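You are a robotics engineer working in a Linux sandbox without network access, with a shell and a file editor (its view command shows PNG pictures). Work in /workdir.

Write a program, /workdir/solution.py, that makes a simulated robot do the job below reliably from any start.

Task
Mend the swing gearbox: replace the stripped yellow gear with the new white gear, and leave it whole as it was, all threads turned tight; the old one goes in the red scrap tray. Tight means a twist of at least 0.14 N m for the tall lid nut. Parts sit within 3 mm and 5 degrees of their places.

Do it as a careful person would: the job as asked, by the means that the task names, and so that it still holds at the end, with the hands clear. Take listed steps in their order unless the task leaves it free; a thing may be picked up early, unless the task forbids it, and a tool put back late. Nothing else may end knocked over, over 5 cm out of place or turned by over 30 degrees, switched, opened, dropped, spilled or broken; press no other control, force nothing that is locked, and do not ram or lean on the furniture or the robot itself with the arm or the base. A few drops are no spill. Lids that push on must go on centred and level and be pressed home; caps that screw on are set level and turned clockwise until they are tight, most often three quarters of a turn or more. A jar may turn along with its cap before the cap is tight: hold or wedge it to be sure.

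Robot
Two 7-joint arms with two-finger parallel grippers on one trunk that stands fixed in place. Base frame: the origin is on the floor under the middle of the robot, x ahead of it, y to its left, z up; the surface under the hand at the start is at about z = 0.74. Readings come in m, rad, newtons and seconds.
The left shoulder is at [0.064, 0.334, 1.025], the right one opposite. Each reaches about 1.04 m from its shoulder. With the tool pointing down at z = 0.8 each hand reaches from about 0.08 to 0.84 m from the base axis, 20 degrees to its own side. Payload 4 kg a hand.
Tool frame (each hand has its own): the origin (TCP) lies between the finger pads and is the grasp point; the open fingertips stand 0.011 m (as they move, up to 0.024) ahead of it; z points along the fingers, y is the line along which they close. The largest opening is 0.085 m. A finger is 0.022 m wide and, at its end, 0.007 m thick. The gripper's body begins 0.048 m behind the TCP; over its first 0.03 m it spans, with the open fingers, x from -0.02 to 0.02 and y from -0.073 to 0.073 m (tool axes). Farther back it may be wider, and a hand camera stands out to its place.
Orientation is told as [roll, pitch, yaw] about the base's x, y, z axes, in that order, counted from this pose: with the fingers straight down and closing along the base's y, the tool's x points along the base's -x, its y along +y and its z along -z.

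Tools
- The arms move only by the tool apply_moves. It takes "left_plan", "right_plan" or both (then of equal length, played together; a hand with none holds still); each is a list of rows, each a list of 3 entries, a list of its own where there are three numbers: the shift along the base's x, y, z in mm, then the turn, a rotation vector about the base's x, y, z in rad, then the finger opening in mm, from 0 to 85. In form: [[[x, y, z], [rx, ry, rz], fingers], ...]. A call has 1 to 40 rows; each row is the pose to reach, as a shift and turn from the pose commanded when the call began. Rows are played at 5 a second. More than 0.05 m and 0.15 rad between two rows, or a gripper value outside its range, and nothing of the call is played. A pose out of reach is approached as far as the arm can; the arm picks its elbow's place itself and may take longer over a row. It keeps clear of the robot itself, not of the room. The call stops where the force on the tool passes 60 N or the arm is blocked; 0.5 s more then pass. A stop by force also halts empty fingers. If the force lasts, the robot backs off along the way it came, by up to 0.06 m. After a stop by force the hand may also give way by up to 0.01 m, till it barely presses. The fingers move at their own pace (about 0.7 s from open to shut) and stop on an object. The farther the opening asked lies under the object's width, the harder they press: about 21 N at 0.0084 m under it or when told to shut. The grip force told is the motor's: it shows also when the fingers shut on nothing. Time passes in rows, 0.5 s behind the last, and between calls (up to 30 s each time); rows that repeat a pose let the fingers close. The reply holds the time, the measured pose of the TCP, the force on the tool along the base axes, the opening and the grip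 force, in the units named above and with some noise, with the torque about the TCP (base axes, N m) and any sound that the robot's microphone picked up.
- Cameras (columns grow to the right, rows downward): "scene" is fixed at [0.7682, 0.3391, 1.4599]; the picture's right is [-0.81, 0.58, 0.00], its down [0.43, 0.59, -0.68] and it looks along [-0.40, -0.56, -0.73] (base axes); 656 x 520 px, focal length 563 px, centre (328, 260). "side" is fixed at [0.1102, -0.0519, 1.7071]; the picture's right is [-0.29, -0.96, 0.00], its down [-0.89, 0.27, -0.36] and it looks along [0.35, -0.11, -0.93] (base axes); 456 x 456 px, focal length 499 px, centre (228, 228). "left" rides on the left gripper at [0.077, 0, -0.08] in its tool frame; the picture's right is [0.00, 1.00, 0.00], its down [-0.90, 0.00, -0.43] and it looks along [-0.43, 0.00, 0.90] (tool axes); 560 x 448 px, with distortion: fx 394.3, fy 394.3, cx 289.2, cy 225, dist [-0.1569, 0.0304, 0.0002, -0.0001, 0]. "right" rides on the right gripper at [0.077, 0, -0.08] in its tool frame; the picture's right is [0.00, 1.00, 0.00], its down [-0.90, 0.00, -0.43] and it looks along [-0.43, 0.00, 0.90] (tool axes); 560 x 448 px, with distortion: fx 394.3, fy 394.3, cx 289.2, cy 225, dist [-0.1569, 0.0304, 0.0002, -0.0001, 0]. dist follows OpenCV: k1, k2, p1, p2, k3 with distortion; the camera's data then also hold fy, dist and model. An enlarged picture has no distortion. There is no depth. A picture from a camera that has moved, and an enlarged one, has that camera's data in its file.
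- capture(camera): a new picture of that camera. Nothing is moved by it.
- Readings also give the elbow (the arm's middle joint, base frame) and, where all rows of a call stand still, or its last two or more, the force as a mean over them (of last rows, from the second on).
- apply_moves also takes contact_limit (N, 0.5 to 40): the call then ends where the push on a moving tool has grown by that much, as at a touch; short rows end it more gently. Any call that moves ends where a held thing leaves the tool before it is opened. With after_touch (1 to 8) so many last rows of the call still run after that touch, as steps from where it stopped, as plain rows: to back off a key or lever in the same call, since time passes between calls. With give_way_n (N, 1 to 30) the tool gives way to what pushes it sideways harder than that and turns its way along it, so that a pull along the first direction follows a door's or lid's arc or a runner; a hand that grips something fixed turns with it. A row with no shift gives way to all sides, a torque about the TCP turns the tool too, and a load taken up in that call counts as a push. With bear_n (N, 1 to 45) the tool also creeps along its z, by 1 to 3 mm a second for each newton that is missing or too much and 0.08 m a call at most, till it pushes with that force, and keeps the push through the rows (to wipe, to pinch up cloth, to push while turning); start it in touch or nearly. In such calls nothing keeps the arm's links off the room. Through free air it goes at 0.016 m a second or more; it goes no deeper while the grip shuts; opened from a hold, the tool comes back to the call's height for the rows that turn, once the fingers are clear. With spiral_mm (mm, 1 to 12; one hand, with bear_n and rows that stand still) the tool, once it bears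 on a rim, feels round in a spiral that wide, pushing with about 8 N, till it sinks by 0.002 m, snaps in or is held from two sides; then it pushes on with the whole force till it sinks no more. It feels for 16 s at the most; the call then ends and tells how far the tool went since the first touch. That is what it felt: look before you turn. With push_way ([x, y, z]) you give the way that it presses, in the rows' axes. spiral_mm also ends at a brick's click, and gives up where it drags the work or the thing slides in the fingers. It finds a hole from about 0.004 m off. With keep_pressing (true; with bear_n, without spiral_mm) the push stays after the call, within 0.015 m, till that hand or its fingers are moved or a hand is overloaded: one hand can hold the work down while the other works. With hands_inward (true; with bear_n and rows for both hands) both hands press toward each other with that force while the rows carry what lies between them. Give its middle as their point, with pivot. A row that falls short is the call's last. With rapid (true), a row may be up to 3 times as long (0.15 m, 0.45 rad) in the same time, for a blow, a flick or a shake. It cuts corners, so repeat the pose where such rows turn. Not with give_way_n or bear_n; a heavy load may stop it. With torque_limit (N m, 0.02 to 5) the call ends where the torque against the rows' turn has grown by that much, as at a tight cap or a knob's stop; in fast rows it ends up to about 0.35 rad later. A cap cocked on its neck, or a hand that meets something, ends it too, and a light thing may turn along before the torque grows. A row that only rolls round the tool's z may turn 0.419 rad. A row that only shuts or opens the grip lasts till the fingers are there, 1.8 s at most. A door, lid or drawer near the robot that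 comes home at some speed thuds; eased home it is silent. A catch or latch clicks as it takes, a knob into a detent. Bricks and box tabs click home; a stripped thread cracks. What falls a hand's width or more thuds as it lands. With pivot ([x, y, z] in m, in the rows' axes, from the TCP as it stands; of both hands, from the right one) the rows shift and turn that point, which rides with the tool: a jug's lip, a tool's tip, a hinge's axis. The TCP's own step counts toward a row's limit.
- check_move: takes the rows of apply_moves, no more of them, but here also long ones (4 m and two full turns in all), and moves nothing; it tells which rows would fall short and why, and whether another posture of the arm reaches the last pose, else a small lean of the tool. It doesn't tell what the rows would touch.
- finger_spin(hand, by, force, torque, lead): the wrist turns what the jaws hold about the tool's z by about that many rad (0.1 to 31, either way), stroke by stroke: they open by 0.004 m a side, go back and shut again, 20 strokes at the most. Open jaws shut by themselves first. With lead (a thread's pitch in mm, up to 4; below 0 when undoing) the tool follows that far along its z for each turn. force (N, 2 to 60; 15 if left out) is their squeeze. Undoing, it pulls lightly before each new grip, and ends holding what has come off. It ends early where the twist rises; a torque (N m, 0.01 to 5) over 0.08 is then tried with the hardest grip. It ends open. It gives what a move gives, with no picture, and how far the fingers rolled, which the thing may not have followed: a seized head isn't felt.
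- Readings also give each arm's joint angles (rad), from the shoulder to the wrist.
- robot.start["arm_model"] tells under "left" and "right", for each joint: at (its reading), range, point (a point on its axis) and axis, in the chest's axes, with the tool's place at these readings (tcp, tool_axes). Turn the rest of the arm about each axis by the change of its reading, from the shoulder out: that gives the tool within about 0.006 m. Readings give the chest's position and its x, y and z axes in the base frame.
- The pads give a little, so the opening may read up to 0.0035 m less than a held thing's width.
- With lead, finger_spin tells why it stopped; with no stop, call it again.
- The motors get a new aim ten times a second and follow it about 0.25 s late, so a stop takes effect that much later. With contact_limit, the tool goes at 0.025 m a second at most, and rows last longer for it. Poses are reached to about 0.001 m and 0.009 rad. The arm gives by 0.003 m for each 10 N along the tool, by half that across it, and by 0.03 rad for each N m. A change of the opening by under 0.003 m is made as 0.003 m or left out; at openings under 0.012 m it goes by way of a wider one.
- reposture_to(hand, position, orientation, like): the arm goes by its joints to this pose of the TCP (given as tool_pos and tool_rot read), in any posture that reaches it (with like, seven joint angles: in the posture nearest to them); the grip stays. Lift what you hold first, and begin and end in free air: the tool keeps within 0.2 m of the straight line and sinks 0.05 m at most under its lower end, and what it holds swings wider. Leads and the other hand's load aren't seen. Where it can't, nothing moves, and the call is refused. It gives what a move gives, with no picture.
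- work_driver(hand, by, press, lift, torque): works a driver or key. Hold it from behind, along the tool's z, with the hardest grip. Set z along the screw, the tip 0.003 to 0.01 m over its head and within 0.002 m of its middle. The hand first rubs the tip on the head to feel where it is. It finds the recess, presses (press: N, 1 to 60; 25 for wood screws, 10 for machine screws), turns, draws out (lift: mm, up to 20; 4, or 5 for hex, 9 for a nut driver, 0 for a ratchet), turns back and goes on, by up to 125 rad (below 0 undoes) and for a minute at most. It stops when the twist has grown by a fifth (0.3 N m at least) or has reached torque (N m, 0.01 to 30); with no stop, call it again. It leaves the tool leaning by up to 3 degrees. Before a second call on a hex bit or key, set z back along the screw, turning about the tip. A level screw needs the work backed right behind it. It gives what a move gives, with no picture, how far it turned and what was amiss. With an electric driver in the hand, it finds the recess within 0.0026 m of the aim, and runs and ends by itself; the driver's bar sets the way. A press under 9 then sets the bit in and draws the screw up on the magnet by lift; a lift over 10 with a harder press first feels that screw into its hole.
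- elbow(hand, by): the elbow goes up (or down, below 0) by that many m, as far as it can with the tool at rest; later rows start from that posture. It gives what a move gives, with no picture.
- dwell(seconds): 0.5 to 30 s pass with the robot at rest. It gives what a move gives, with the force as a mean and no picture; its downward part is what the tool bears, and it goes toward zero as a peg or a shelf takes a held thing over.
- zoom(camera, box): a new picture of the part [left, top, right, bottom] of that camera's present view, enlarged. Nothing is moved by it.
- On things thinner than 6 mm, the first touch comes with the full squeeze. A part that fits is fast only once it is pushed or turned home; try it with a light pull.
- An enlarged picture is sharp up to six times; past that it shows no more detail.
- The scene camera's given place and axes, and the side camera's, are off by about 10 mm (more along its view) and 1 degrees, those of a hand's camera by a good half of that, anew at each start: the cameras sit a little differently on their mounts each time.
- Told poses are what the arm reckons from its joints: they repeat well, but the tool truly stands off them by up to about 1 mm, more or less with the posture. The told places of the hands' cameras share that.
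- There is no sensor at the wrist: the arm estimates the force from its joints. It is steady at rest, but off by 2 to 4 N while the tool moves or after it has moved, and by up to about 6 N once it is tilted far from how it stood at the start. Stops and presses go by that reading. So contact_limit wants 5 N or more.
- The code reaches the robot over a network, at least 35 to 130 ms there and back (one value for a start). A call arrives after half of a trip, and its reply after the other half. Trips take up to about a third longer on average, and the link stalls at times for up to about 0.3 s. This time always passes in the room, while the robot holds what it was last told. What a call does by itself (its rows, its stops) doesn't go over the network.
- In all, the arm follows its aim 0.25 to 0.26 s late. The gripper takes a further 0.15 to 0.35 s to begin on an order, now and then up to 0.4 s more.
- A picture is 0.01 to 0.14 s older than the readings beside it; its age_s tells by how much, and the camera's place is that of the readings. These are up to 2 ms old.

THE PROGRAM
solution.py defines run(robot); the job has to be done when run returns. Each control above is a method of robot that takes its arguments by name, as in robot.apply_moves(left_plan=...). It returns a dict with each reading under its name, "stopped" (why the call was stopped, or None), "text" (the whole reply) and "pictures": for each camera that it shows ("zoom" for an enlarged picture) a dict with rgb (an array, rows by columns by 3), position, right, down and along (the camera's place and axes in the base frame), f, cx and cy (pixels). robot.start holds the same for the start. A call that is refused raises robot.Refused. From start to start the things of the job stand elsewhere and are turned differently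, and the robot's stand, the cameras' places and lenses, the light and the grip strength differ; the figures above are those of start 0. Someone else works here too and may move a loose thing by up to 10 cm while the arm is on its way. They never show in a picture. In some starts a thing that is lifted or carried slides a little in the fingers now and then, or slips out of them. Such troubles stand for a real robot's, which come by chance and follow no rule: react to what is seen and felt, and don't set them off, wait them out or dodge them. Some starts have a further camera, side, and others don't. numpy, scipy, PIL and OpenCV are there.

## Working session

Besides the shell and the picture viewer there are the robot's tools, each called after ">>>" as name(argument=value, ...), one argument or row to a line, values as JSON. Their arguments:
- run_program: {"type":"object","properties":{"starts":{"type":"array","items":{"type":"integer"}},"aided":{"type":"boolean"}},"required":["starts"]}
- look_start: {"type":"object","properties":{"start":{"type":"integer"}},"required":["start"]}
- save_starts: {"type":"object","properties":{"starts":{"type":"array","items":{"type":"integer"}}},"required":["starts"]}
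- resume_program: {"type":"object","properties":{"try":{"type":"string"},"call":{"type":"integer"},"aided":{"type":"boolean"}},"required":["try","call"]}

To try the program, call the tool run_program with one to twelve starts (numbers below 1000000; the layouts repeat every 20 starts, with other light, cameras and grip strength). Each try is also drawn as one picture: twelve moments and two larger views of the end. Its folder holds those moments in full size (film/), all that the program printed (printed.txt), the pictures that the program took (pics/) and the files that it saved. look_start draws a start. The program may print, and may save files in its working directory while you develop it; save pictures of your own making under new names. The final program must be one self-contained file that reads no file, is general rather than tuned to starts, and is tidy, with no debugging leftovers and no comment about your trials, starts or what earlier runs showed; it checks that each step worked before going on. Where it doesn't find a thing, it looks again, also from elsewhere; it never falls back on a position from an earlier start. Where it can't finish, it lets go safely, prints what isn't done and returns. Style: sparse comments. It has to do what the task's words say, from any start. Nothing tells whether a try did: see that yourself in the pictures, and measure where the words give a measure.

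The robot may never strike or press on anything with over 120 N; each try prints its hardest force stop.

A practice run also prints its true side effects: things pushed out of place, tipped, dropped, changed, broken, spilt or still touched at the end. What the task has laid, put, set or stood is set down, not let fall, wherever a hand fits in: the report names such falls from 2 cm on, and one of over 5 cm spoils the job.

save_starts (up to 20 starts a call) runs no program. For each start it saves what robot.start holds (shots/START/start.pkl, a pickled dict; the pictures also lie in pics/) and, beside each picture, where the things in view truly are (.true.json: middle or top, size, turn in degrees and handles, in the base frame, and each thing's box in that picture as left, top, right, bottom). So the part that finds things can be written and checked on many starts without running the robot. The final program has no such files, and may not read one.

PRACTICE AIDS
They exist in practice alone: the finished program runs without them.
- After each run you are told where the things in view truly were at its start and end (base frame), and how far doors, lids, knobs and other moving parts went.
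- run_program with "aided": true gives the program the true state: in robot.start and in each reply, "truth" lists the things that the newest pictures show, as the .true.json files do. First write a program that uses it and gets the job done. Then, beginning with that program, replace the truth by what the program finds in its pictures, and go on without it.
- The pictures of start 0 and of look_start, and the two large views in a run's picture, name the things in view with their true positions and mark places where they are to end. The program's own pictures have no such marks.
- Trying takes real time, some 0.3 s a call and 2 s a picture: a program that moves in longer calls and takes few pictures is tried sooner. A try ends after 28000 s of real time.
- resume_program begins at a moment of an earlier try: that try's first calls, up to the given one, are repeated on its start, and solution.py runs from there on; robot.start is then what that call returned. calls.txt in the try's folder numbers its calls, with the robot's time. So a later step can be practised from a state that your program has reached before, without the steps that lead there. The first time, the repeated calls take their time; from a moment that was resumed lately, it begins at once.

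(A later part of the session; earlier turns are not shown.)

>>> run_program(
  starts=[72,73,74,75,76,77,78,79,80,81,82,83],
  aided=false,
)

```text
start 72: the program ran to its end; ended at 885 s after 392 calls; force stops 0; side effects: none; picture: runs/041_start72/film.png
truly, at the start (base frame, m): new white gear middle [0.297, -0.184, 0.75], turned 138.0 degrees; gearbox lid middle [0.39, -0.157, 0.816], turned -90.0 degrees; tall lid nut middle [0.39, -0.108, 0.822], turned -90.0 degrees; tall lid nut middle [0.39, -0.206, 0.822], turned -90.0 degrees; blue swing knob middle [0.39, -0.15, 0.851], turned -90.0 degrees; scrap top [0.455, -0.352, 0.744], turned -96.0 degrees; gearbox parts board middle [0.355, 0.035, 0.75], turned -90.0 degrees; table fan motor middle [0.439, -0.147, 0.795], turned -90.0 degrees; red scrap tray middle [0.455, -0.352, 0.754], turned -96.0 degrees; gearbox leaflet middle [0.686, -0.092, 0.873], turned -104.0 degrees
truly, at the end (base frame, m): new white gear middle [0.39, -0.15, 0.802], turned 140.0 degrees; gearbox lid middle [0.39, -0.157, 0.817], turned -90.0 degrees; tall lid nut middle [0.39, -0.108, 0.822], turned 8.0 degrees; tall lid nut middle [0.39, -0.206, 0.822], turned 55.0 degrees; blue swing knob middle [0.39, -0.15, 0.851], turned -90.0 degrees; stripped yellow gear middle [0.456, -0.353, 0.754], turned 6.0 degrees; scrap top [0.455, -0.352, 0.744], turned -96.0 degrees; table fan motor middle [0.439, -0.147, 0.795], turned -90.0 degrees; gearbox parts board middle [0.355, 0.035, 0.75], turned -90.0 degrees; gearbox leaflet middle [0.686, -0.092, 0.873], turned -104.0 degrees; red scrap tray middle [0.455, -0.352, 0.754], turned -96.0 degrees; red work shorts middle [0.437, 0.395, 0.767],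 its own corners (two of the hem, then the upper outer ends) [[0.48, 0.357, 0.741], [0.475, 0.484, 0.741], [0.477, 0.425, 0.753], [0.526, 0.395, 0.741]], the middle of its top edge [0.461, 0.536, 0.774], 24% lying open
The gearbox is mended and the old gear is in the tray.

start 73: the program ran to its end; ended at 1048 s after 493 calls; force stops 0; side effects: none; picture: runs/041_start73/film.png
truly, at the start (base frame, m): new white gear middle [0.35, 0.063, 0.762], turned 58.0 degrees; gearbox lid middle [0.39, -0.157, 0.816], turned -90.0 degrees; tall lid nut middle [0.39, -0.108, 0.822], turned -90.0 degrees; tall lid nut middle [0.39, -0.206, 0.822], turned -90.0 degrees; blue swing knob middle [0.39, -0.15, 0.851], turned -90.0 degrees; scrap top [0.498, -0.37, 0.744], turned -100.0 degrees; red scrap tray middle [0.498, -0.37, 0.754], turned -100.0 degrees; gearbox parts board middle [0.335, 0.08, 0.75], turned -123.0 degrees; table fan motor middle [0.439, -0.147, 0.795], turned -90.0 degrees; gearbox leaflet middle [0.723, -0.171, 0.873], turned -98.0 degrees
truly, at the end (base frame, m): new white gear middle [0.39, -0.15, 0.802], turned 90.0 degrees; gearbox lid middle [0.39, -0.157, 0.817], turned -90.0 degrees; tall lid nut middle [0.39, -0.108, 0.822], turned 26.0 degrees; tall lid nut middle [0.39, -0.206, 0.822], turned 53.0 degrees; blue swing knob middle [0.39, -0.15, 0.851], turned -105.0 degrees; stripped yellow gear middle [0.498, -0.37, 0.754], turned 1.0 degrees; scrap top [0.498, -0.37, 0.744], turned -100.0 degrees; table fan motor middle [0.439, -0.147, 0.795], turned -90.0 degrees; gearbox parts board middle [0.335, 0.081, 0.75], turned -123.0 degrees; gearbox leaflet middle [0.723, -0.171, 0.873], turned -98.0 degrees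; red scrap tray middle [0.498, -0.37, 0.754], turned -100.0 degrees; red work shorts middle [0.437, 0.395, 0.767], its own corners (two of the hem, then the upper outer ends) [[0.48, 0.357, 0.741], [0.475, 0.484, 0.741], [0.477, 0.425, 0.753], [0.526, 0.395, 0.741]], the middle of its top edge [0.461, 0.536, 0.774], 24% lying open
The gearbox is mended and the old gear is in the tray.

start 74: the program ran to its end; ended at 975 s after 417 calls; force stops 0; side effects: none; picture: runs/041_start74/film.png
truly, at the start (base frame, m): new white gear middle [0.382, 0.069, 0.762], turned 91.0 degrees; gearbox lid middle [0.39, -0.157, 0.816], turned -90.0 degrees; tall lid nut middle [0.39, -0.108, 0.822], turned -90.0 degrees; tall lid nut middle [0.39, -0.206, 0.822], turned -90.0 degrees; blue swing knob middle [0.39, -0.15, 0.851], turned -90.0 degrees; scrap top [0.454, -0.355, 0.744], turned -71.0 degrees; table fan motor middle [0.439, -0.147, 0.795], turned -90.0 degrees; gearbox parts board middle [0.473, 0.043, 0.75], turned -72.0 degrees; red scrap tray middle [0.454, -0.355, 0.754], turned -71.0 degrees; gearbox leaflet middle [0.733, -0.208, 0.873], turned -87.0 degrees
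truly, at the end (base frame, m): new white gear middle [0.39, -0.15, 0.802], turned 90.0 degrees; gearbox lid middle [0.39, -0.157, 0.816], turned -90.0 degrees; tall lid nut middle [0.39, -0.108, 0.822], turned -7.0 degrees; tall lid nut middle [0.39, -0.206, 0.822], turned -8.0 degrees; blue swing knob middle [0.39, -0.15, 0.851], turned -92.0 degrees; stripped yellow gear middle [0.456, -0.354, 0.754], turned -4.0 degrees; scrap top [0.454, -0.355, 0.744], turned -71.0 degrees; table fan motor middle [0.439, -0.147, 0.795], turned -90.0 degrees; gearbox parts board middle [0.472, 0.043, 0.75], turned -73.0 degrees; red scrap tray middle [0.454, -0.355, 0.754], turned -71.0 degrees; gearbox leaflet middle [0.733, -0.208, 0.873], turned -87.0 degrees; red work shorts middle [0.437, 0.395, 0.767], its own corners (two of the hem, then the upper outer ends) [[0.48, 0.357, 0.741], [0.475, 0.484, 0.741], [0.478, 0.425, 0.753], [0.526, 0.395, 0.741]], the middle of its top edge [0.461, 0.536, 0.774], 24% lying open
The gearbox is mended and the old gear is in the tray.

start 75: the program ran to its end; ended at 950 s after 417 calls; force stops 0; side effects: none; picture: runs/041_start75/film.png
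truly, at the start (base frame, m): new white gear middle [0.413, -0.002, 0.762], turned -17.0 degrees; gearbox lid middle [0.39, -0.157, 0.816], turned -90.0 degrees; tall lid nut middle [0.39, -0.108, 0.822], turned -90.0 degrees; tall lid nut middle [0.39, -0.206, 0.822], turned -90.0 degrees; blue swing knob middle [0.39, -0.15, 0.851], turned -90.0 degrees; scrap top [0.483, -0.378, 0.744], turned -80.0 degrees; gearbox leaflet middle [0.705, -0.078, 0.873], turned -87.0 degrees; table fan motor middle [0.439, -0.147, 0.795], turned -90.0 degrees; red scrap tray middle [0.483, -0.378, 0.754], turned -80.0 degrees; gearbox parts board middle [0.397, 0.056, 0.75], turned -78.0 degrees
truly, at the end (base frame, m): new white gear middle [0.39, -0.15, 0.802], turned -25.0 degrees; gearbox lid middle [0.39, -0.157, 0.816], turned -90.0 degrees; tall lid nut middle [0.39, -0.108, 0.822], turned 3.0 degrees; tall lid nut middle [0.39, -0.206, 0.822], turned 3.0 degrees; blue swing knob middle [0.39, -0.15, 0.851], turned -90.0 degrees; stripped yellow gear middle [0.483, -0.376, 0.754], turned 4.0 degrees; scrap top [0.483, -0.378, 0.744], turned -80.0 degrees; table fan motor middle [0.439, -0.147, 0.795], turned -90.0 degrees; gearbox parts board middle [0.397, 0.056, 0.75], turned -78.0 degrees; gearbox leaflet middle [0.705, -0.078, 0.873], turned -87.0 degrees; red scrap tray middle [0.483, -0.378, 0.754], turned -80.0 degrees; red work shorts middle [0.437, 0.395, 0.767], its own corners (two of the hem, then the upper outer ends) [[0.48, 0.357, 0.741], [0.475, 0.484, 0.741], [0.477, 0.425, 0.753], [0.526, 0.395, 0.741]], the middle of its top edge [0.461, 0.536, 0.774], 24% lying open
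The gearbox is mended and the old gear is in the tray.

start 76: the program ran to its end; ended at 867 s after 377 calls; force stops 0; side effects: none; picture: runs/041_start76/film.png
truly, at the start (base frame, m): new white gear middle [0.405, 0.055, 0.762], turned -49.0 degrees; gearbox lid middle [0.39, -0.157, 0.816], turned -90.0 degrees; tall lid nut middle [0.39, -0.108, 0.822], turned -90.0 degrees; tall lid nut middle [0.39, -0.206, 0.822], turned -90.0 degrees; blue swing knob middle [0.39, -0.15, 0.851], turned -90.0 degrees; scrap top [0.413, -0.321, 0.744], turned -108.0 degrees; gearbox parts board middle [0.359, 0.085, 0.75], turned -102.0 degrees; table fan motor middle [0.439, -0.147, 0.795], turned -90.0 degrees; gearbox leaflet middle [0.65, -0.065, 0.873], turned -90.0 degrees; red scrap tray middle [0.413, -0.321, 0.754], turned -108.0 degrees
truly, at the end (base frame, m): new white gear middle [0.276, -0.149, 0.75], turned -60.0 degrees; gearbox lid middle [0.39, -0.157, 0.816], turned -90.0 degrees; tall lid nut middle [0.427, 0.116, 0.772], turned -137.0 degrees; tall lid nut middle [0.525, 0.003, 0.76], turned -151.0 degrees; blue swing knob middle [0.304, 0.134, 0.764], turned -177.0 degrees; scrap top [0.491, 0.06, 0.752], turned 97.0 degrees; table fan motor middle [0.439, -0.147, 0.795], turned -90.0 degrees; gearbox leaflet middle [0.659, -0.065, 0.873], turned -92.0 degrees; red scrap tray middle [0.492, 0.06, 0.762], turned 97.0 degrees; gearbox parts board middle [0.357, 0.088, 0.75], turned -102.0 degrees; red work shorts middle [0.437, 0.395, 0.767], its own corners (two of the hem, then the upper outer ends) [[0.48, 0.357, 0.741], [0.475, 0.484, 0.741], [0.477, 0.425, 0.753], [0.526, 0.395, 0.741]], the middle of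 its top edge [0.461, 0.536, 0.774], 24% lying open
Stopped: no spot was reached for the lid nut. Not done: take off the lid nut, take off the lid, take off the spring, take off the old gear, fit the new gear, fit the spring, fit the lid, fit the lid nut, fit the lid nut, fit the knob

start 77: the program ran to its end; ended at 1021 s after 456 calls; force stops 0; side effects: none; picture: runs/041_start77/film.png
truly, at the start (base frame, m): new white gear middle [0.369, 0.039, 0.756], turned 90.0 degrees; gearbox lid middle [0.39, -0.157, 0.816], turned -90.0 degrees; tall lid nut middle [0.39, -0.108, 0.822], turned -90.0 degrees; tall lid nut middle [0.39, -0.206, 0.822], turned -90.0 degrees; blue swing knob middle [0.39, -0.15, 0.851], turned -90.0 degrees; scrap top [0.494, -0.312, 0.744], turned -108.0 degrees; table fan motor middle [0.439, -0.147, 0.795], turned -90.0 degrees; gearbox leaflet middle [0.747, -0.138, 0.873], turned -94.0 degrees; gearbox parts board middle [0.453, 0.099, 0.75], turned -102.0 degrees; red scrap tray middle [0.494, -0.312, 0.754], turned -108.0 degrees
truly, at the end (base frame, m): new white gear middle [0.39, -0.15, 0.802], turned 9.0 degrees; gearbox lid middle [0.39, -0.157, 0.817], turned -90.0 degrees; tall lid nut middle [0.39, -0.108, 0.822], turned 49.0 degrees; tall lid nut middle [0.39, -0.206, 0.822], turned 30.0 degrees; blue swing knob middle [0.39, -0.15, 0.851], turned -76.0 degrees; stripped yellow gear middle [0.495, -0.311, 0.754], turned 9.0 degrees; scrap top [0.494, -0.312, 0.744], turned -108.0 degrees; table fan motor middle [0.439, -0.147, 0.795], turned -90.0 degrees; red scrap tray middle [0.494, -0.312, 0.754], turned -108.0 degrees; gearbox parts board middle [0.453, 0.099, 0.75],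 turned -103.0 degrees; gearbox leaflet middle [0.747, -0.138, 0.873], turned -94.0 degrees; red work shorts middle [0.437, 0.395, 0.767], its own corners (two of the hem, then the upper outer ends) [[0.48, 0.357, 0.741], [0.475, 0.484, 0.741], [0.478, 0.425, 0.753], [0.526, 0.395, 0.741]], the middle of its top edge [0.461, 0.536, 0.774], 24% lying open
The gearbox is mended and the old gear is in the tray.

start 78: the program ran to its end; ended at 1053 s after 463 calls; force stops 0; side effects: none; picture: runs/041_start78/film.png
truly, at the start (base frame, m): new white gear middle [0.277, 0.098, 0.757], turned -152.0 degrees; gearbox lid middle [0.39, -0.157, 0.816], turned -90.0 degrees; tall lid nut middle [0.39, -0.108, 0.822], turned -90.0 degrees; tall lid nut middle [0.39, -0.206, 0.822], turned -90.0 degrees; blue swing knob middle [0.39, -0.15, 0.851], turned -90.0 degrees; scrap top [0.393, -0.339, 0.744], turned -93.0 degrees; gearbox leaflet middle [0.661, -0.129, 0.873], turned -96.0 degrees; red scrap tray middle [0.393, -0.339, 0.754], turned -93.0 degrees; table fan motor middle [0.439, -0.147, 0.795], turned -90.0 degrees; gearbox parts board middle [0.382, 0.1, 0.75], turned -93.0 degrees
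truly, at the end (base frame, m): new white gear middle [0.39, -0.15, 0.802], turned 140.0 degrees; gearbox lid middle [0.39, -0.157, 0.816], turned -90.0 degrees; tall lid nut middle [0.39, -0.108, 0.822], turned 15.0 degrees; tall lid nut middle [0.39, -0.206, 0.822], turned 18.0 degrees; blue swing knob middle [0.39, -0.15, 0.851], turned -90.0 degrees; stripped yellow gear middle [0.393, -0.338, 0.754], turned 16.0 degrees; scrap top [0.393, -0.339, 0.744], turned -93.0 degrees; table fan motor middle [0.439, -0.147, 0.795], turned -90.0 degrees; gearbox leaflet middle [0.661, -0.129, 0.873], turned -96.0 degrees; red scrap tray middle [0.393, -0.339, 0.754], turned -93.0 degrees; gearbox parts board middle [0.382, 0.101, 0.75], turned -93.0 degrees; red work shorts middle [0.437, 0.395, 0.767], its own corners (two of the hem, then the upper outer ends) [[0.48, 0.357, 0.741], [0.475, 0.484, 0.741], [0.477, 0.425, 0.753], [0.526, 0.395, 0.741]], the middle of its top edge [0.461, 0.536, 0.774], 24% lying open
The gearbox is mended and the old gear is in the tray.

start 79: the program ran to its end; ended at 955 s after 417 calls; force stops 0; side effects: none; picture: runs/041_start79/film.png
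truly, at the start (base frame, m): new white gear middle [0.286, 0.131, 0.762], turned -124.0 degrees; gearbox lid middle [0.39, -0.157, 0.816], turned -90.0 degrees; tall lid nut middle [0.39, -0.108, 0.822], turned -90.0 degrees; tall lid nut middle [0.39, -0.206, 0.822], turned -90.0 degrees; blue swing knob middle [0.39, -0.15, 0.851], turned -90.0 degrees; scrap top [0.294, -0.329, 0.744], turned -100.0 degrees; gearbox leaflet middle [0.692, -0.181, 0.873], turned -94.0 degrees; table fan motor middle [0.439, -0.147, 0.795], turned -90.0 degrees; gearbox parts board middle [0.356, 0.07, 0.75], turned -121.0 degrees; red scrap tray middle [0.294, -0.329, 0.754], turned -100.0 degrees
truly, at the end (base frame, m): new white gear middle [0.39, -0.151, 0.802], turned -122.0 degrees; gearbox lid middle [0.39, -0.157, 0.817], turned -90.0 degrees; tall lid nut middle [0.39, -0.108, 0.822], turned 25.0 degrees; tall lid nut middle [0.39, -0.206, 0.822], turned 53.0 degrees; blue swing knob middle [0.39, -0.15, 0.851], turned -90.0 degrees; stripped yellow gear middle [0.328, -0.335, 0.754], turned 0.0 degrees; scrap top [0.294, -0.329, 0.744], turned -100.0 degrees; table fan motor middle [0.439, -0.147, 0.795], turned -90.0 degrees; gearbox parts board middle [0.356, 0.07, 0.75], turned -121.0 degrees; gearbox leaflet middle [0.692, -0.181, 0.873], turned -94.0 degrees; red scrap tray middle [0.294, -0.329, 0.754], turned -100.0 degrees; red work shorts middle [0.437, 0.395, 0.767], its own corners (two of the hem, then the upper outer ends) [[0.48, 0.357, 0.741], [0.475, 0.484, 0.741], [0.477, 0.425, 0.753], [0.526, 0.395, 0.741]], the middle of its top edge [0.461, 0.536, 0.774], 24% lying open
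The gearbox is mended and the old gear is in the tray.

start 80: the program ran to its end; ended at 884 s after 389 calls; force stops 0; side effects: none; picture: runs/041_start80/film.png
truly, at the start (base frame, m): new white gear middle [0.273, -0.125, 0.75], turned -86.0 degrees; gearbox lid middle [0.39, -0.157, 0.816], turned -90.0 degrees; tall lid nut middle [0.39, -0.108, 0.822], turned -90.0 degrees; tall lid nut middle [0.39, -0.206, 0.822], turned -90.0 degrees; blue swing knob middle [0.39, -0.15, 0.851], turned -90.0 degrees; scrap top [0.413, -0.335, 0.744], turned -109.0 degrees; table fan motor middle [0.439, -0.147, 0.795], turned -90.0 degrees; gearbox parts board middle [0.355, 0.035, 0.75], turned -90.0 degrees; red scrap tray middle [0.413, -0.335, 0.754], turned -109.0 degrees; gearbox leaflet middle [0.683, -0.017, 0.873], turned -89.0 degrees
truly, at the end (base frame, m): new white gear middle [0.39, -0.15, 0.802], turned -89.0 degrees; gearbox lid middle [0.39, -0.157, 0.816], turned -90.0 degrees; tall lid nut middle [0.39, -0.108, 0.822], turned 16.0 degrees; tall lid nut middle [0.39, -0.206, 0.822], turned -2.0 degrees; blue swing knob middle [0.39, -0.15, 0.851], turned -91.0 degrees; stripped yellow gear middle [0.414, -0.335, 0.754], turned 8.0 degrees; scrap top [0.413, -0.335, 0.744], turned -109.0 degrees; table fan motor middle [0.439, -0.147, 0.795], turned -90.0 degrees; gearbox parts board middle [0.355, 0.035, 0.75], turned -90.0 degrees; red scrap tray middle [0.413, -0.335, 0.754], turned -109.0 degrees; gearbox leaflet middle [0.683, -0.017, 0.873], turned -89.0 degrees; red work shorts middle [0.437, 0.395, 0.767], its own corners (two of the hem, then the upper outer ends) [[0.48, 0.357, 0.741], [0.475, 0.484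, 0.741], [0.478, 0.425, 0.753], [0.526, 0.395, 0.741]], the middle of its top edge [0.461, 0.536, 0.774], 24% lying open
The gearbox is mended and the old gear is in the tray.

start 81: the program ran to its end; ended at 1033 s after 466 calls; force stops 0; side effects: none; picture: runs/041_start81/film.png
truly, at the start (base frame, m): new white gear middle [0.489, 0.003, 0.757], turned 14.0 degrees; gearbox lid middle [0.39, -0.157, 0.816], turned -90.0 degrees; tall lid nut middle [0.39, -0.108, 0.822], turned -90.0 degrees; tall lid nut middle [0.39, -0.206, 0.822], turned -90.0 degrees; blue swing knob middle [0.39, -0.15, 0.851], turned -90.0 degrees; scrap top [0.461, -0.374, 0.744], turned -56.0 degrees; table fan motor middle [0.439, -0.147, 0.795], turned -90.0 degrees; red scrap tray middle [0.461, -0.374, 0.754], turned -56.0 degrees; gearbox parts board middle [0.445, 0.107, 0.75], turned -115.0 degrees; gearbox leaflet middle [0.725, -0.2, 0.873], turned -90.0 degrees
truly, at the end (base frame, m): new white gear middle [0.39, -0.15, 0.802], turned -122.0 degrees; gearbox lid middle [0.39, -0.158, 0.816], turned -90.0 degrees; tall lid nut middle [0.39, -0.108, 0.822], turned 4.0 degrees; tall lid nut middle [0.39, -0.206, 0.822], turned -7.0 degrees; blue swing knob middle [0.39, -0.15, 0.851], turned -62.0 degrees; stripped yellow gear middle [0.462, -0.374, 0.754], turned -5.0 degrees; scrap top [0.461, -0.374, 0.744], turned -56.0 degrees; table fan motor middle [0.439, -0.147, 0.795], turned -90.0 degrees; gearbox parts board middle [0.445, 0.107, 0.75], turned -115.0 degrees; red scrap tray middle [0.461, -0.374, 0.754], turned -56.0 degrees; gearbox leaflet middle [0.725, -0.2, 0.873], turned -90.0 degrees; red work shorts middle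 [0.437, 0.395, 0.767], its own corners (two of the hem, then the upper outer ends) [[0.48, 0.357, 0.741], [0.475, 0.484, 0.741], [0.477, 0.425, 0.753], [0.526, 0.395, 0.741]], the middle of its top edge [0.461, 0.536, 0.774], 24% lying open
The gearbox is mended and the old gear is in the tray.

start 82: the program ran to its end; ended at 1061 s after 444 calls; force stops 0; side effects: none; picture: runs/041_start82/film.png
truly, at the start (base frame, m): new white gear middle [0.347, 0.011, 0.757], turned 45.0 degrees; gearbox lid middle [0.39, -0.157, 0.816], turned -90.0 degrees; tall lid nut middle [0.39, -0.108, 0.822], turned -90.0 degrees; tall lid nut middle [0.39, -0.206, 0.822], turned -90.0 degrees; blue swing knob middle [0.39, -0.15, 0.851], turned -90.0 degrees; scrap top [0.383, -0.32, 0.744], turned -95.0 degrees; red scrap tray middle [0.383, -0.32, 0.754], turned -95.0 degrees; gearbox leaflet middle [0.676, -0.033, 0.873], turned -89.0 degrees; table fan motor middle [0.439, -0.147, 0.795], turned -90.0 degrees; gearbox parts board middle [0.444, 0.066, 0.75], turned -80.0 degrees
truly, at the end (base frame, m): new white gear middle [0.389, -0.15, 0.802], turned -40.0 degrees; gearbox lid middle [0.389, -0.157, 0.816], turned -90.0 degrees; tall lid nut middle [0.389, -0.108, 0.822], turned -66.0 degrees; tall lid nut middle [0.389, -0.206, 0.822], turned -65.0 degrees; blue swing knob middle [0.389, -0.15, 0.851], turned -90.0 degrees; stripped yellow gear middle [0.383, -0.319, 0.754], turned 5.0 degrees; scrap top [0.383, -0.32, 0.744], turned -95.0 degrees; table fan motor middle [0.438, -0.147, 0.795], turned -90.0 degrees; red scrap tray middle [0.383, -0.32, 0.754], turned -95.0 degrees; gearbox parts board middle [0.444, 0.065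, 0.75], turned -80.0 degrees; gearbox leaflet middle [0.676, -0.033, 0.873], turned -89.0 degrees; red work shorts middle [0.437, 0.395, 0.767], its own corners (two of the hem, then the upper outer ends) [[0.48, 0.357, 0.741], [0.475, 0.484, 0.741], [0.477, 0.425, 0.753], [0.526, 0.395, 0.741]], the middle of its top edge [0.461, 0.536, 0.774], 24% lying open
The gearbox is mended and the old gear is in the tray.

start 83: the program ran to its end; ended at 957 s after 427 calls; force stops 0; side effects: none; picture: runs/041_start83/film.png
truly, at the start (base frame, m): new white gear middle [0.332, 0.106, 0.758], turned 44.0 degrees; gearbox lid middle [0.39, -0.157, 0.816], turned -90.0 degrees; tall lid nut middle [0.39, -0.108, 0.822], turned -90.0 degrees; tall lid nut middle [0.39, -0.206, 0.822], turned -90.0 degrees; blue swing knob middle [0.39, -0.15, 0.851], turned -90.0 degrees; scrap top [0.344, -0.333, 0.744], turned -116.0 degrees; table fan motor middle [0.439, -0.147, 0.795], turned -90.0 degrees; gearbox parts board middle [0.422, 0.052, 0.75], turned -113.0 degrees; red scrap tray middle [0.344, -0.333, 0.754], turned -116.0 degrees; gearbox leaflet middle [0.718, -0.091, 0.873], turned -83.0 degrees
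truly, at the end (base frame, m): new white gear middle [0.39, -0.15, 0.802], turned 8.0 degrees; gearbox lid middle [0.39, -0.157, 0.817], turned -90.0 degrees; tall lid nut middle [0.39, -0.108, 0.822], turned 15.0 degrees; tall lid nut middle [0.39, -0.206, 0.822], turned 43.0 degrees; blue swing knob middle [0.39, -0.15, 0.851], turned -90.0 degrees; stripped yellow gear middle [0.346, -0.333, 0.754], turned 2.0 degrees; scrap top [0.344, -0.333, 0.744], turned -116.0 degrees; table fan motor middle [0.439, -0.147, 0.795], turned -90.0 degrees; gearbox parts board middle [0.421, 0.052, 0.75], turned -113.0 degrees; red scrap tray middle [0.344, -0.333, 0.754], turned -116.0 degrees; gearbox leaflet middle [0.718, -0.091, 0.873], turned -83.0 degrees; red work shorts middle [0.437, 0.395, 0.767], its own corners (two of the hem, then the upper outer ends) [[0.48, 0.357, 0.741], [0.475, 0.484, 0.741], [0.477, 0.425, 0.753], [0.526, 0.395, 0.741]], the middle of its top edge [0.461, 0.536, 0.774], 24% lying open
The gearbox is mended and the old gear is in the tray.
```

View /workdir/runs/041_start76/film.png

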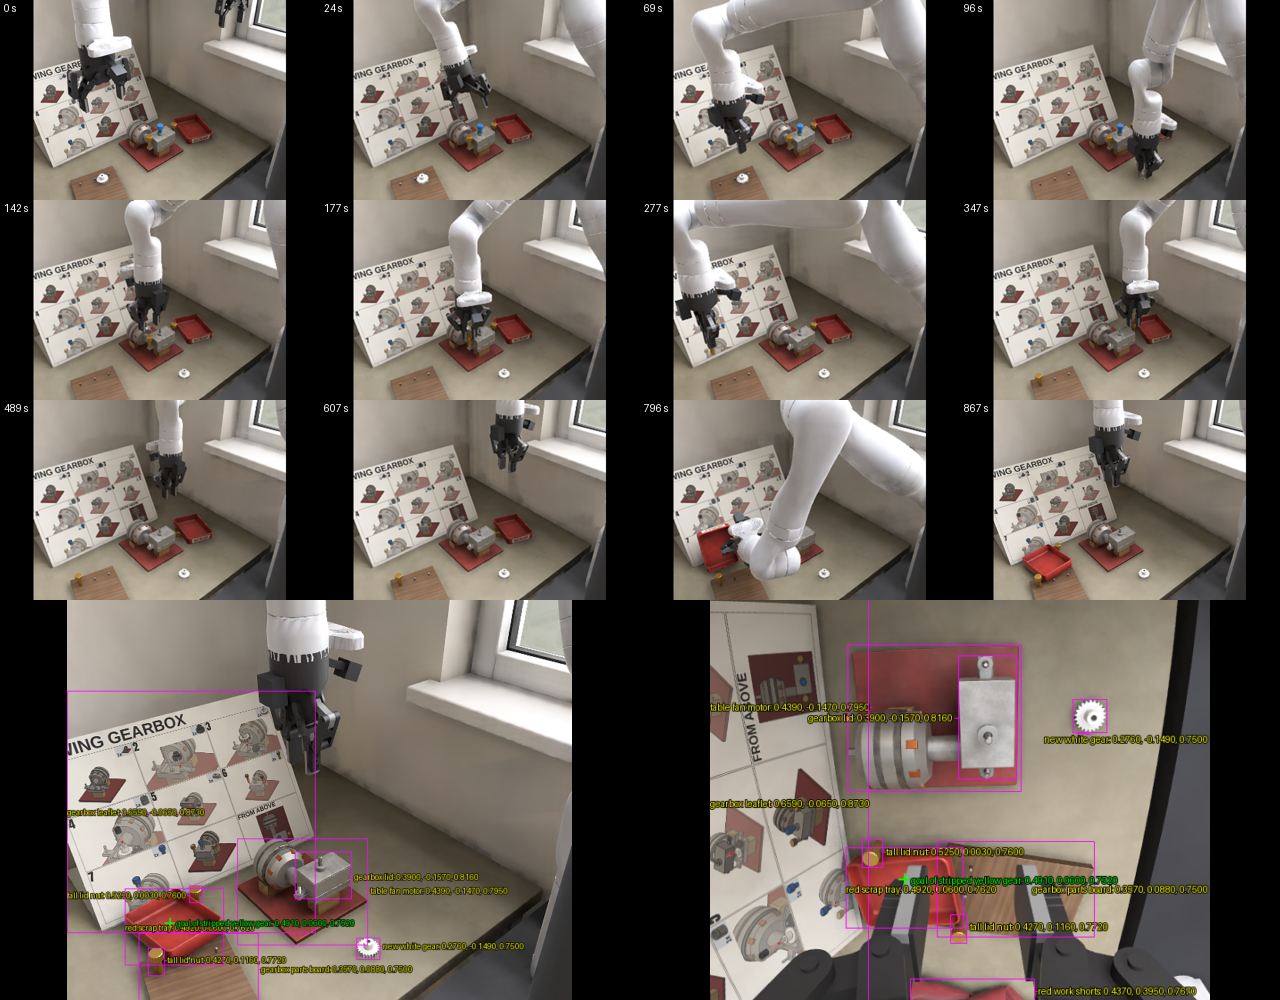

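```bash
cd /workdir; cp -r src dev/src_041; ls runs/041_start76 runs/041_start76/pics | head -30; ls runs/041_start76/pics | wc -l; sed -n 140,377p runs/041_start76/calls.txt | awk '{printf "%s:%s:%s ", $1,$2,substr($4,1,3)}'
```

```text
runs/041_start76:
calls.txt
film
film.png
pics
printed.txt
solution.py

runs/041_start76/pics:
000_left.json
000_left.png
000_right.json
000_right.png
000_scene.json
000_scene.png
000_side.json
000_side.png
005_right.json
005_right.png
007_right.json
007_right.png
010_right.json
010_right.png
013_right.json
013_right.png
015_right.json
015_right.png
017_right.json
017_right.png
020_right.json
272
140:303.7:app 141:311.1:app 142:312.6:app 143:320.0:app 144:321.6:app 145:329.1:app 146:330.5:app 147:337.9:app 148:339.4:app 149:346.9:app 150:348.3:app 151:355.7:app 152:357.1:app 153:364.6:app 154:366.0:app 155:373.5:app 156:375.1:app 157:382.5:app 158:384.0:app 159:391.4:app 160:392.8:app 161:400.2:app 162:402.0:app 163:404.1:app 164:404.2:che 165:405.6:app 166:407.2:app 167:408.0:app 168:415.3:app 169:415.4:cap 170:415.5:zoo 171:417.6:app 172:417.7:cap 173:417.9:zoo 174:421.3:app 175:421.4:cap 176:421.6:zoo 177:426.0:app 178:426.1:cap 179:426.3:zoo 180:428.3:app 181:428.4:cap 182:428.6:zoo 183:432.1:app 184:432.2:cap 185:432.3:zoo 186:436.6:app 187:436.8:cap 188:437.4:zoo 189:440.4:app 190:440.5:cap 191:440.7:zoo 192:442.8:app 193:442.9:cap 194:443.1:zoo 195:446.6:app 196:446.7:cap 197:446.8:zoo 198:462.8:app 199:462.9:cap 200:463.5:zoo 201:464.4:zoo 202:473.1:app 203:473.2:cap 204:473.4:zoo 205:475.4:app 206:475.6:cap 207:475.8:zoo 208:479.2:app 209:479.4:cap 210:479.5:zoo 211:489.4:che 212:491.2:app 213:496.1:app 214:496.2:cap 215:496.3:zoo 216:498.0:app 217:499.7:app 218:501.1:app 219:504.8:app 220:504.9:cap 221:505.4:zoo 222:508.2:app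 223:511.1:rep 224:513.4:app 225:513.5:cap 226:513.6:zoo 227:515.7:app 228:515.8:cap 229:515.9:zoo 230:519.4:app 231:519.5:cap 232:519.6:zoo 233:534.7:app 234:534.8:cap 235:535.3:zoo 236:542.2:app 237:542.3:cap 238:542.4:zoo 239:544.5:app 240:544.6:cap 241:544.7:zoo 242:548.2:app 243:548.3:cap 244:548.5:zoo 245:557.8:app 246:557.9:cap 247:558.6:zoo 248:560.1:zoo 249:569.2:app 250:569.3:cap 251:569.4:zoo 252:571.5:app 253:571.6:cap 254:571.8:zoo 255:575.2:app 256:575.4:cap 257:575.5:zoo 258:584.9:app 259:588.0:rep 260:595.2:app 261:595.4:cap 262:595.8:zoo 263:604.6:app 264:605.4:rep 265:607.5:app 266:607.6:cap 267:608.1:zoo 268:610.9:app 269:611.1:cap 270:611.2:zoo 271:613.3:app 272:613.4:cap 273:613.5:zoo 274:617.0:app 275:617.1:cap 276:617.3:zoo 277:632.6:che 278:637.8:app 279:642.7:app 280:642.8:cap 281:642.9:zoo 282:644.1:app 283:645.9:app 284:647.4:app 285:655.2:app 286:655.3:cap 287:655.8:zoo 288:658.2:app 289:658.4:cap 290:658.5:zoo 291:660.6:app 292:660.7:cap 293:660.9:zoo 294:664.3:app 295:664.4:cap 296:664.5:zoo 297:680.4:che 298:684.2:app 299:687.4:rep 300:690.4:app 301:695.2:app 302:695.4:cap 303:695.5:zoo 304:696.7:app 305:699.1:app 306:704.9:app 307:708.0:app 308:708.4:che 309:711.7:app 310:717.1:app 311:718.5:app 312:720.8:app 313:722.0:app 314:723.9:app 315:727.2:app 316:727.3:cap 317:727.8:zoo 318:730.2:app 319:730.4:cap 320:730.5:zoo 321:732.6:app 322:732.7:cap 323:732.8:zoo 324:736.2:app 325:736.4:cap 326:736.5:zoo 327:742.6:che 328:746.5:app 329:751.3:app 330:751.4:cap 331:751.5:zoo 332:752.7:app 333:755.1:app 334:760.9:app 335:764.0:app 336:764.4:che 337:772.7:app 338:777.9:app 339:779.1:app 340:779.5:che 341:781.3:app 342:786.2:app 343:787.4:app 344:787.8:che 345:788.1:che 346:790.5:app 347:795.8:app 348:797.0:app 349:797.4:che 350:797.8:che 351:799.9:app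 352:805.3:app 353:806.5:app 354:806.9:che 355:812.5:app 356:816.8:rep 357:819.8:app 358:825.3:app 359:826.5:app 360:826.9:che 361:829.4:app 362:834.6:app 363:835.8:app 364:836.2:che 365:836.5:che 366:838.9:app 367:844.3:app 368:845.7:app 369:846.0:che 370:846.4:che 371:848.7:app 372:854.1:app 373:855.5:app 374:857.4:app 375:858.9:app 376:860.7:app 377:866.5:app 
```

```bash
cd /workdir; wc -l src/*.py solution.py; cat dev/build.sh
```

```text
   351 src/a_core.py
   167 src/b_models.py
   173 src/c_find.py
   211 src/d_hand.py
   585 src/e_job.py
    83 src/z_dev.py
  1487 solution.py
  3057 total
#!/bin/bash
cd /workdir
if [ "$1" = final ]; then cat src/[a-e]_*.py > solution.py; else cat src/[a-e]_*.py src/z_dev.py $1 > solution.py; fi
python3 -m py_compile solution.py && wc -l solution.py
```

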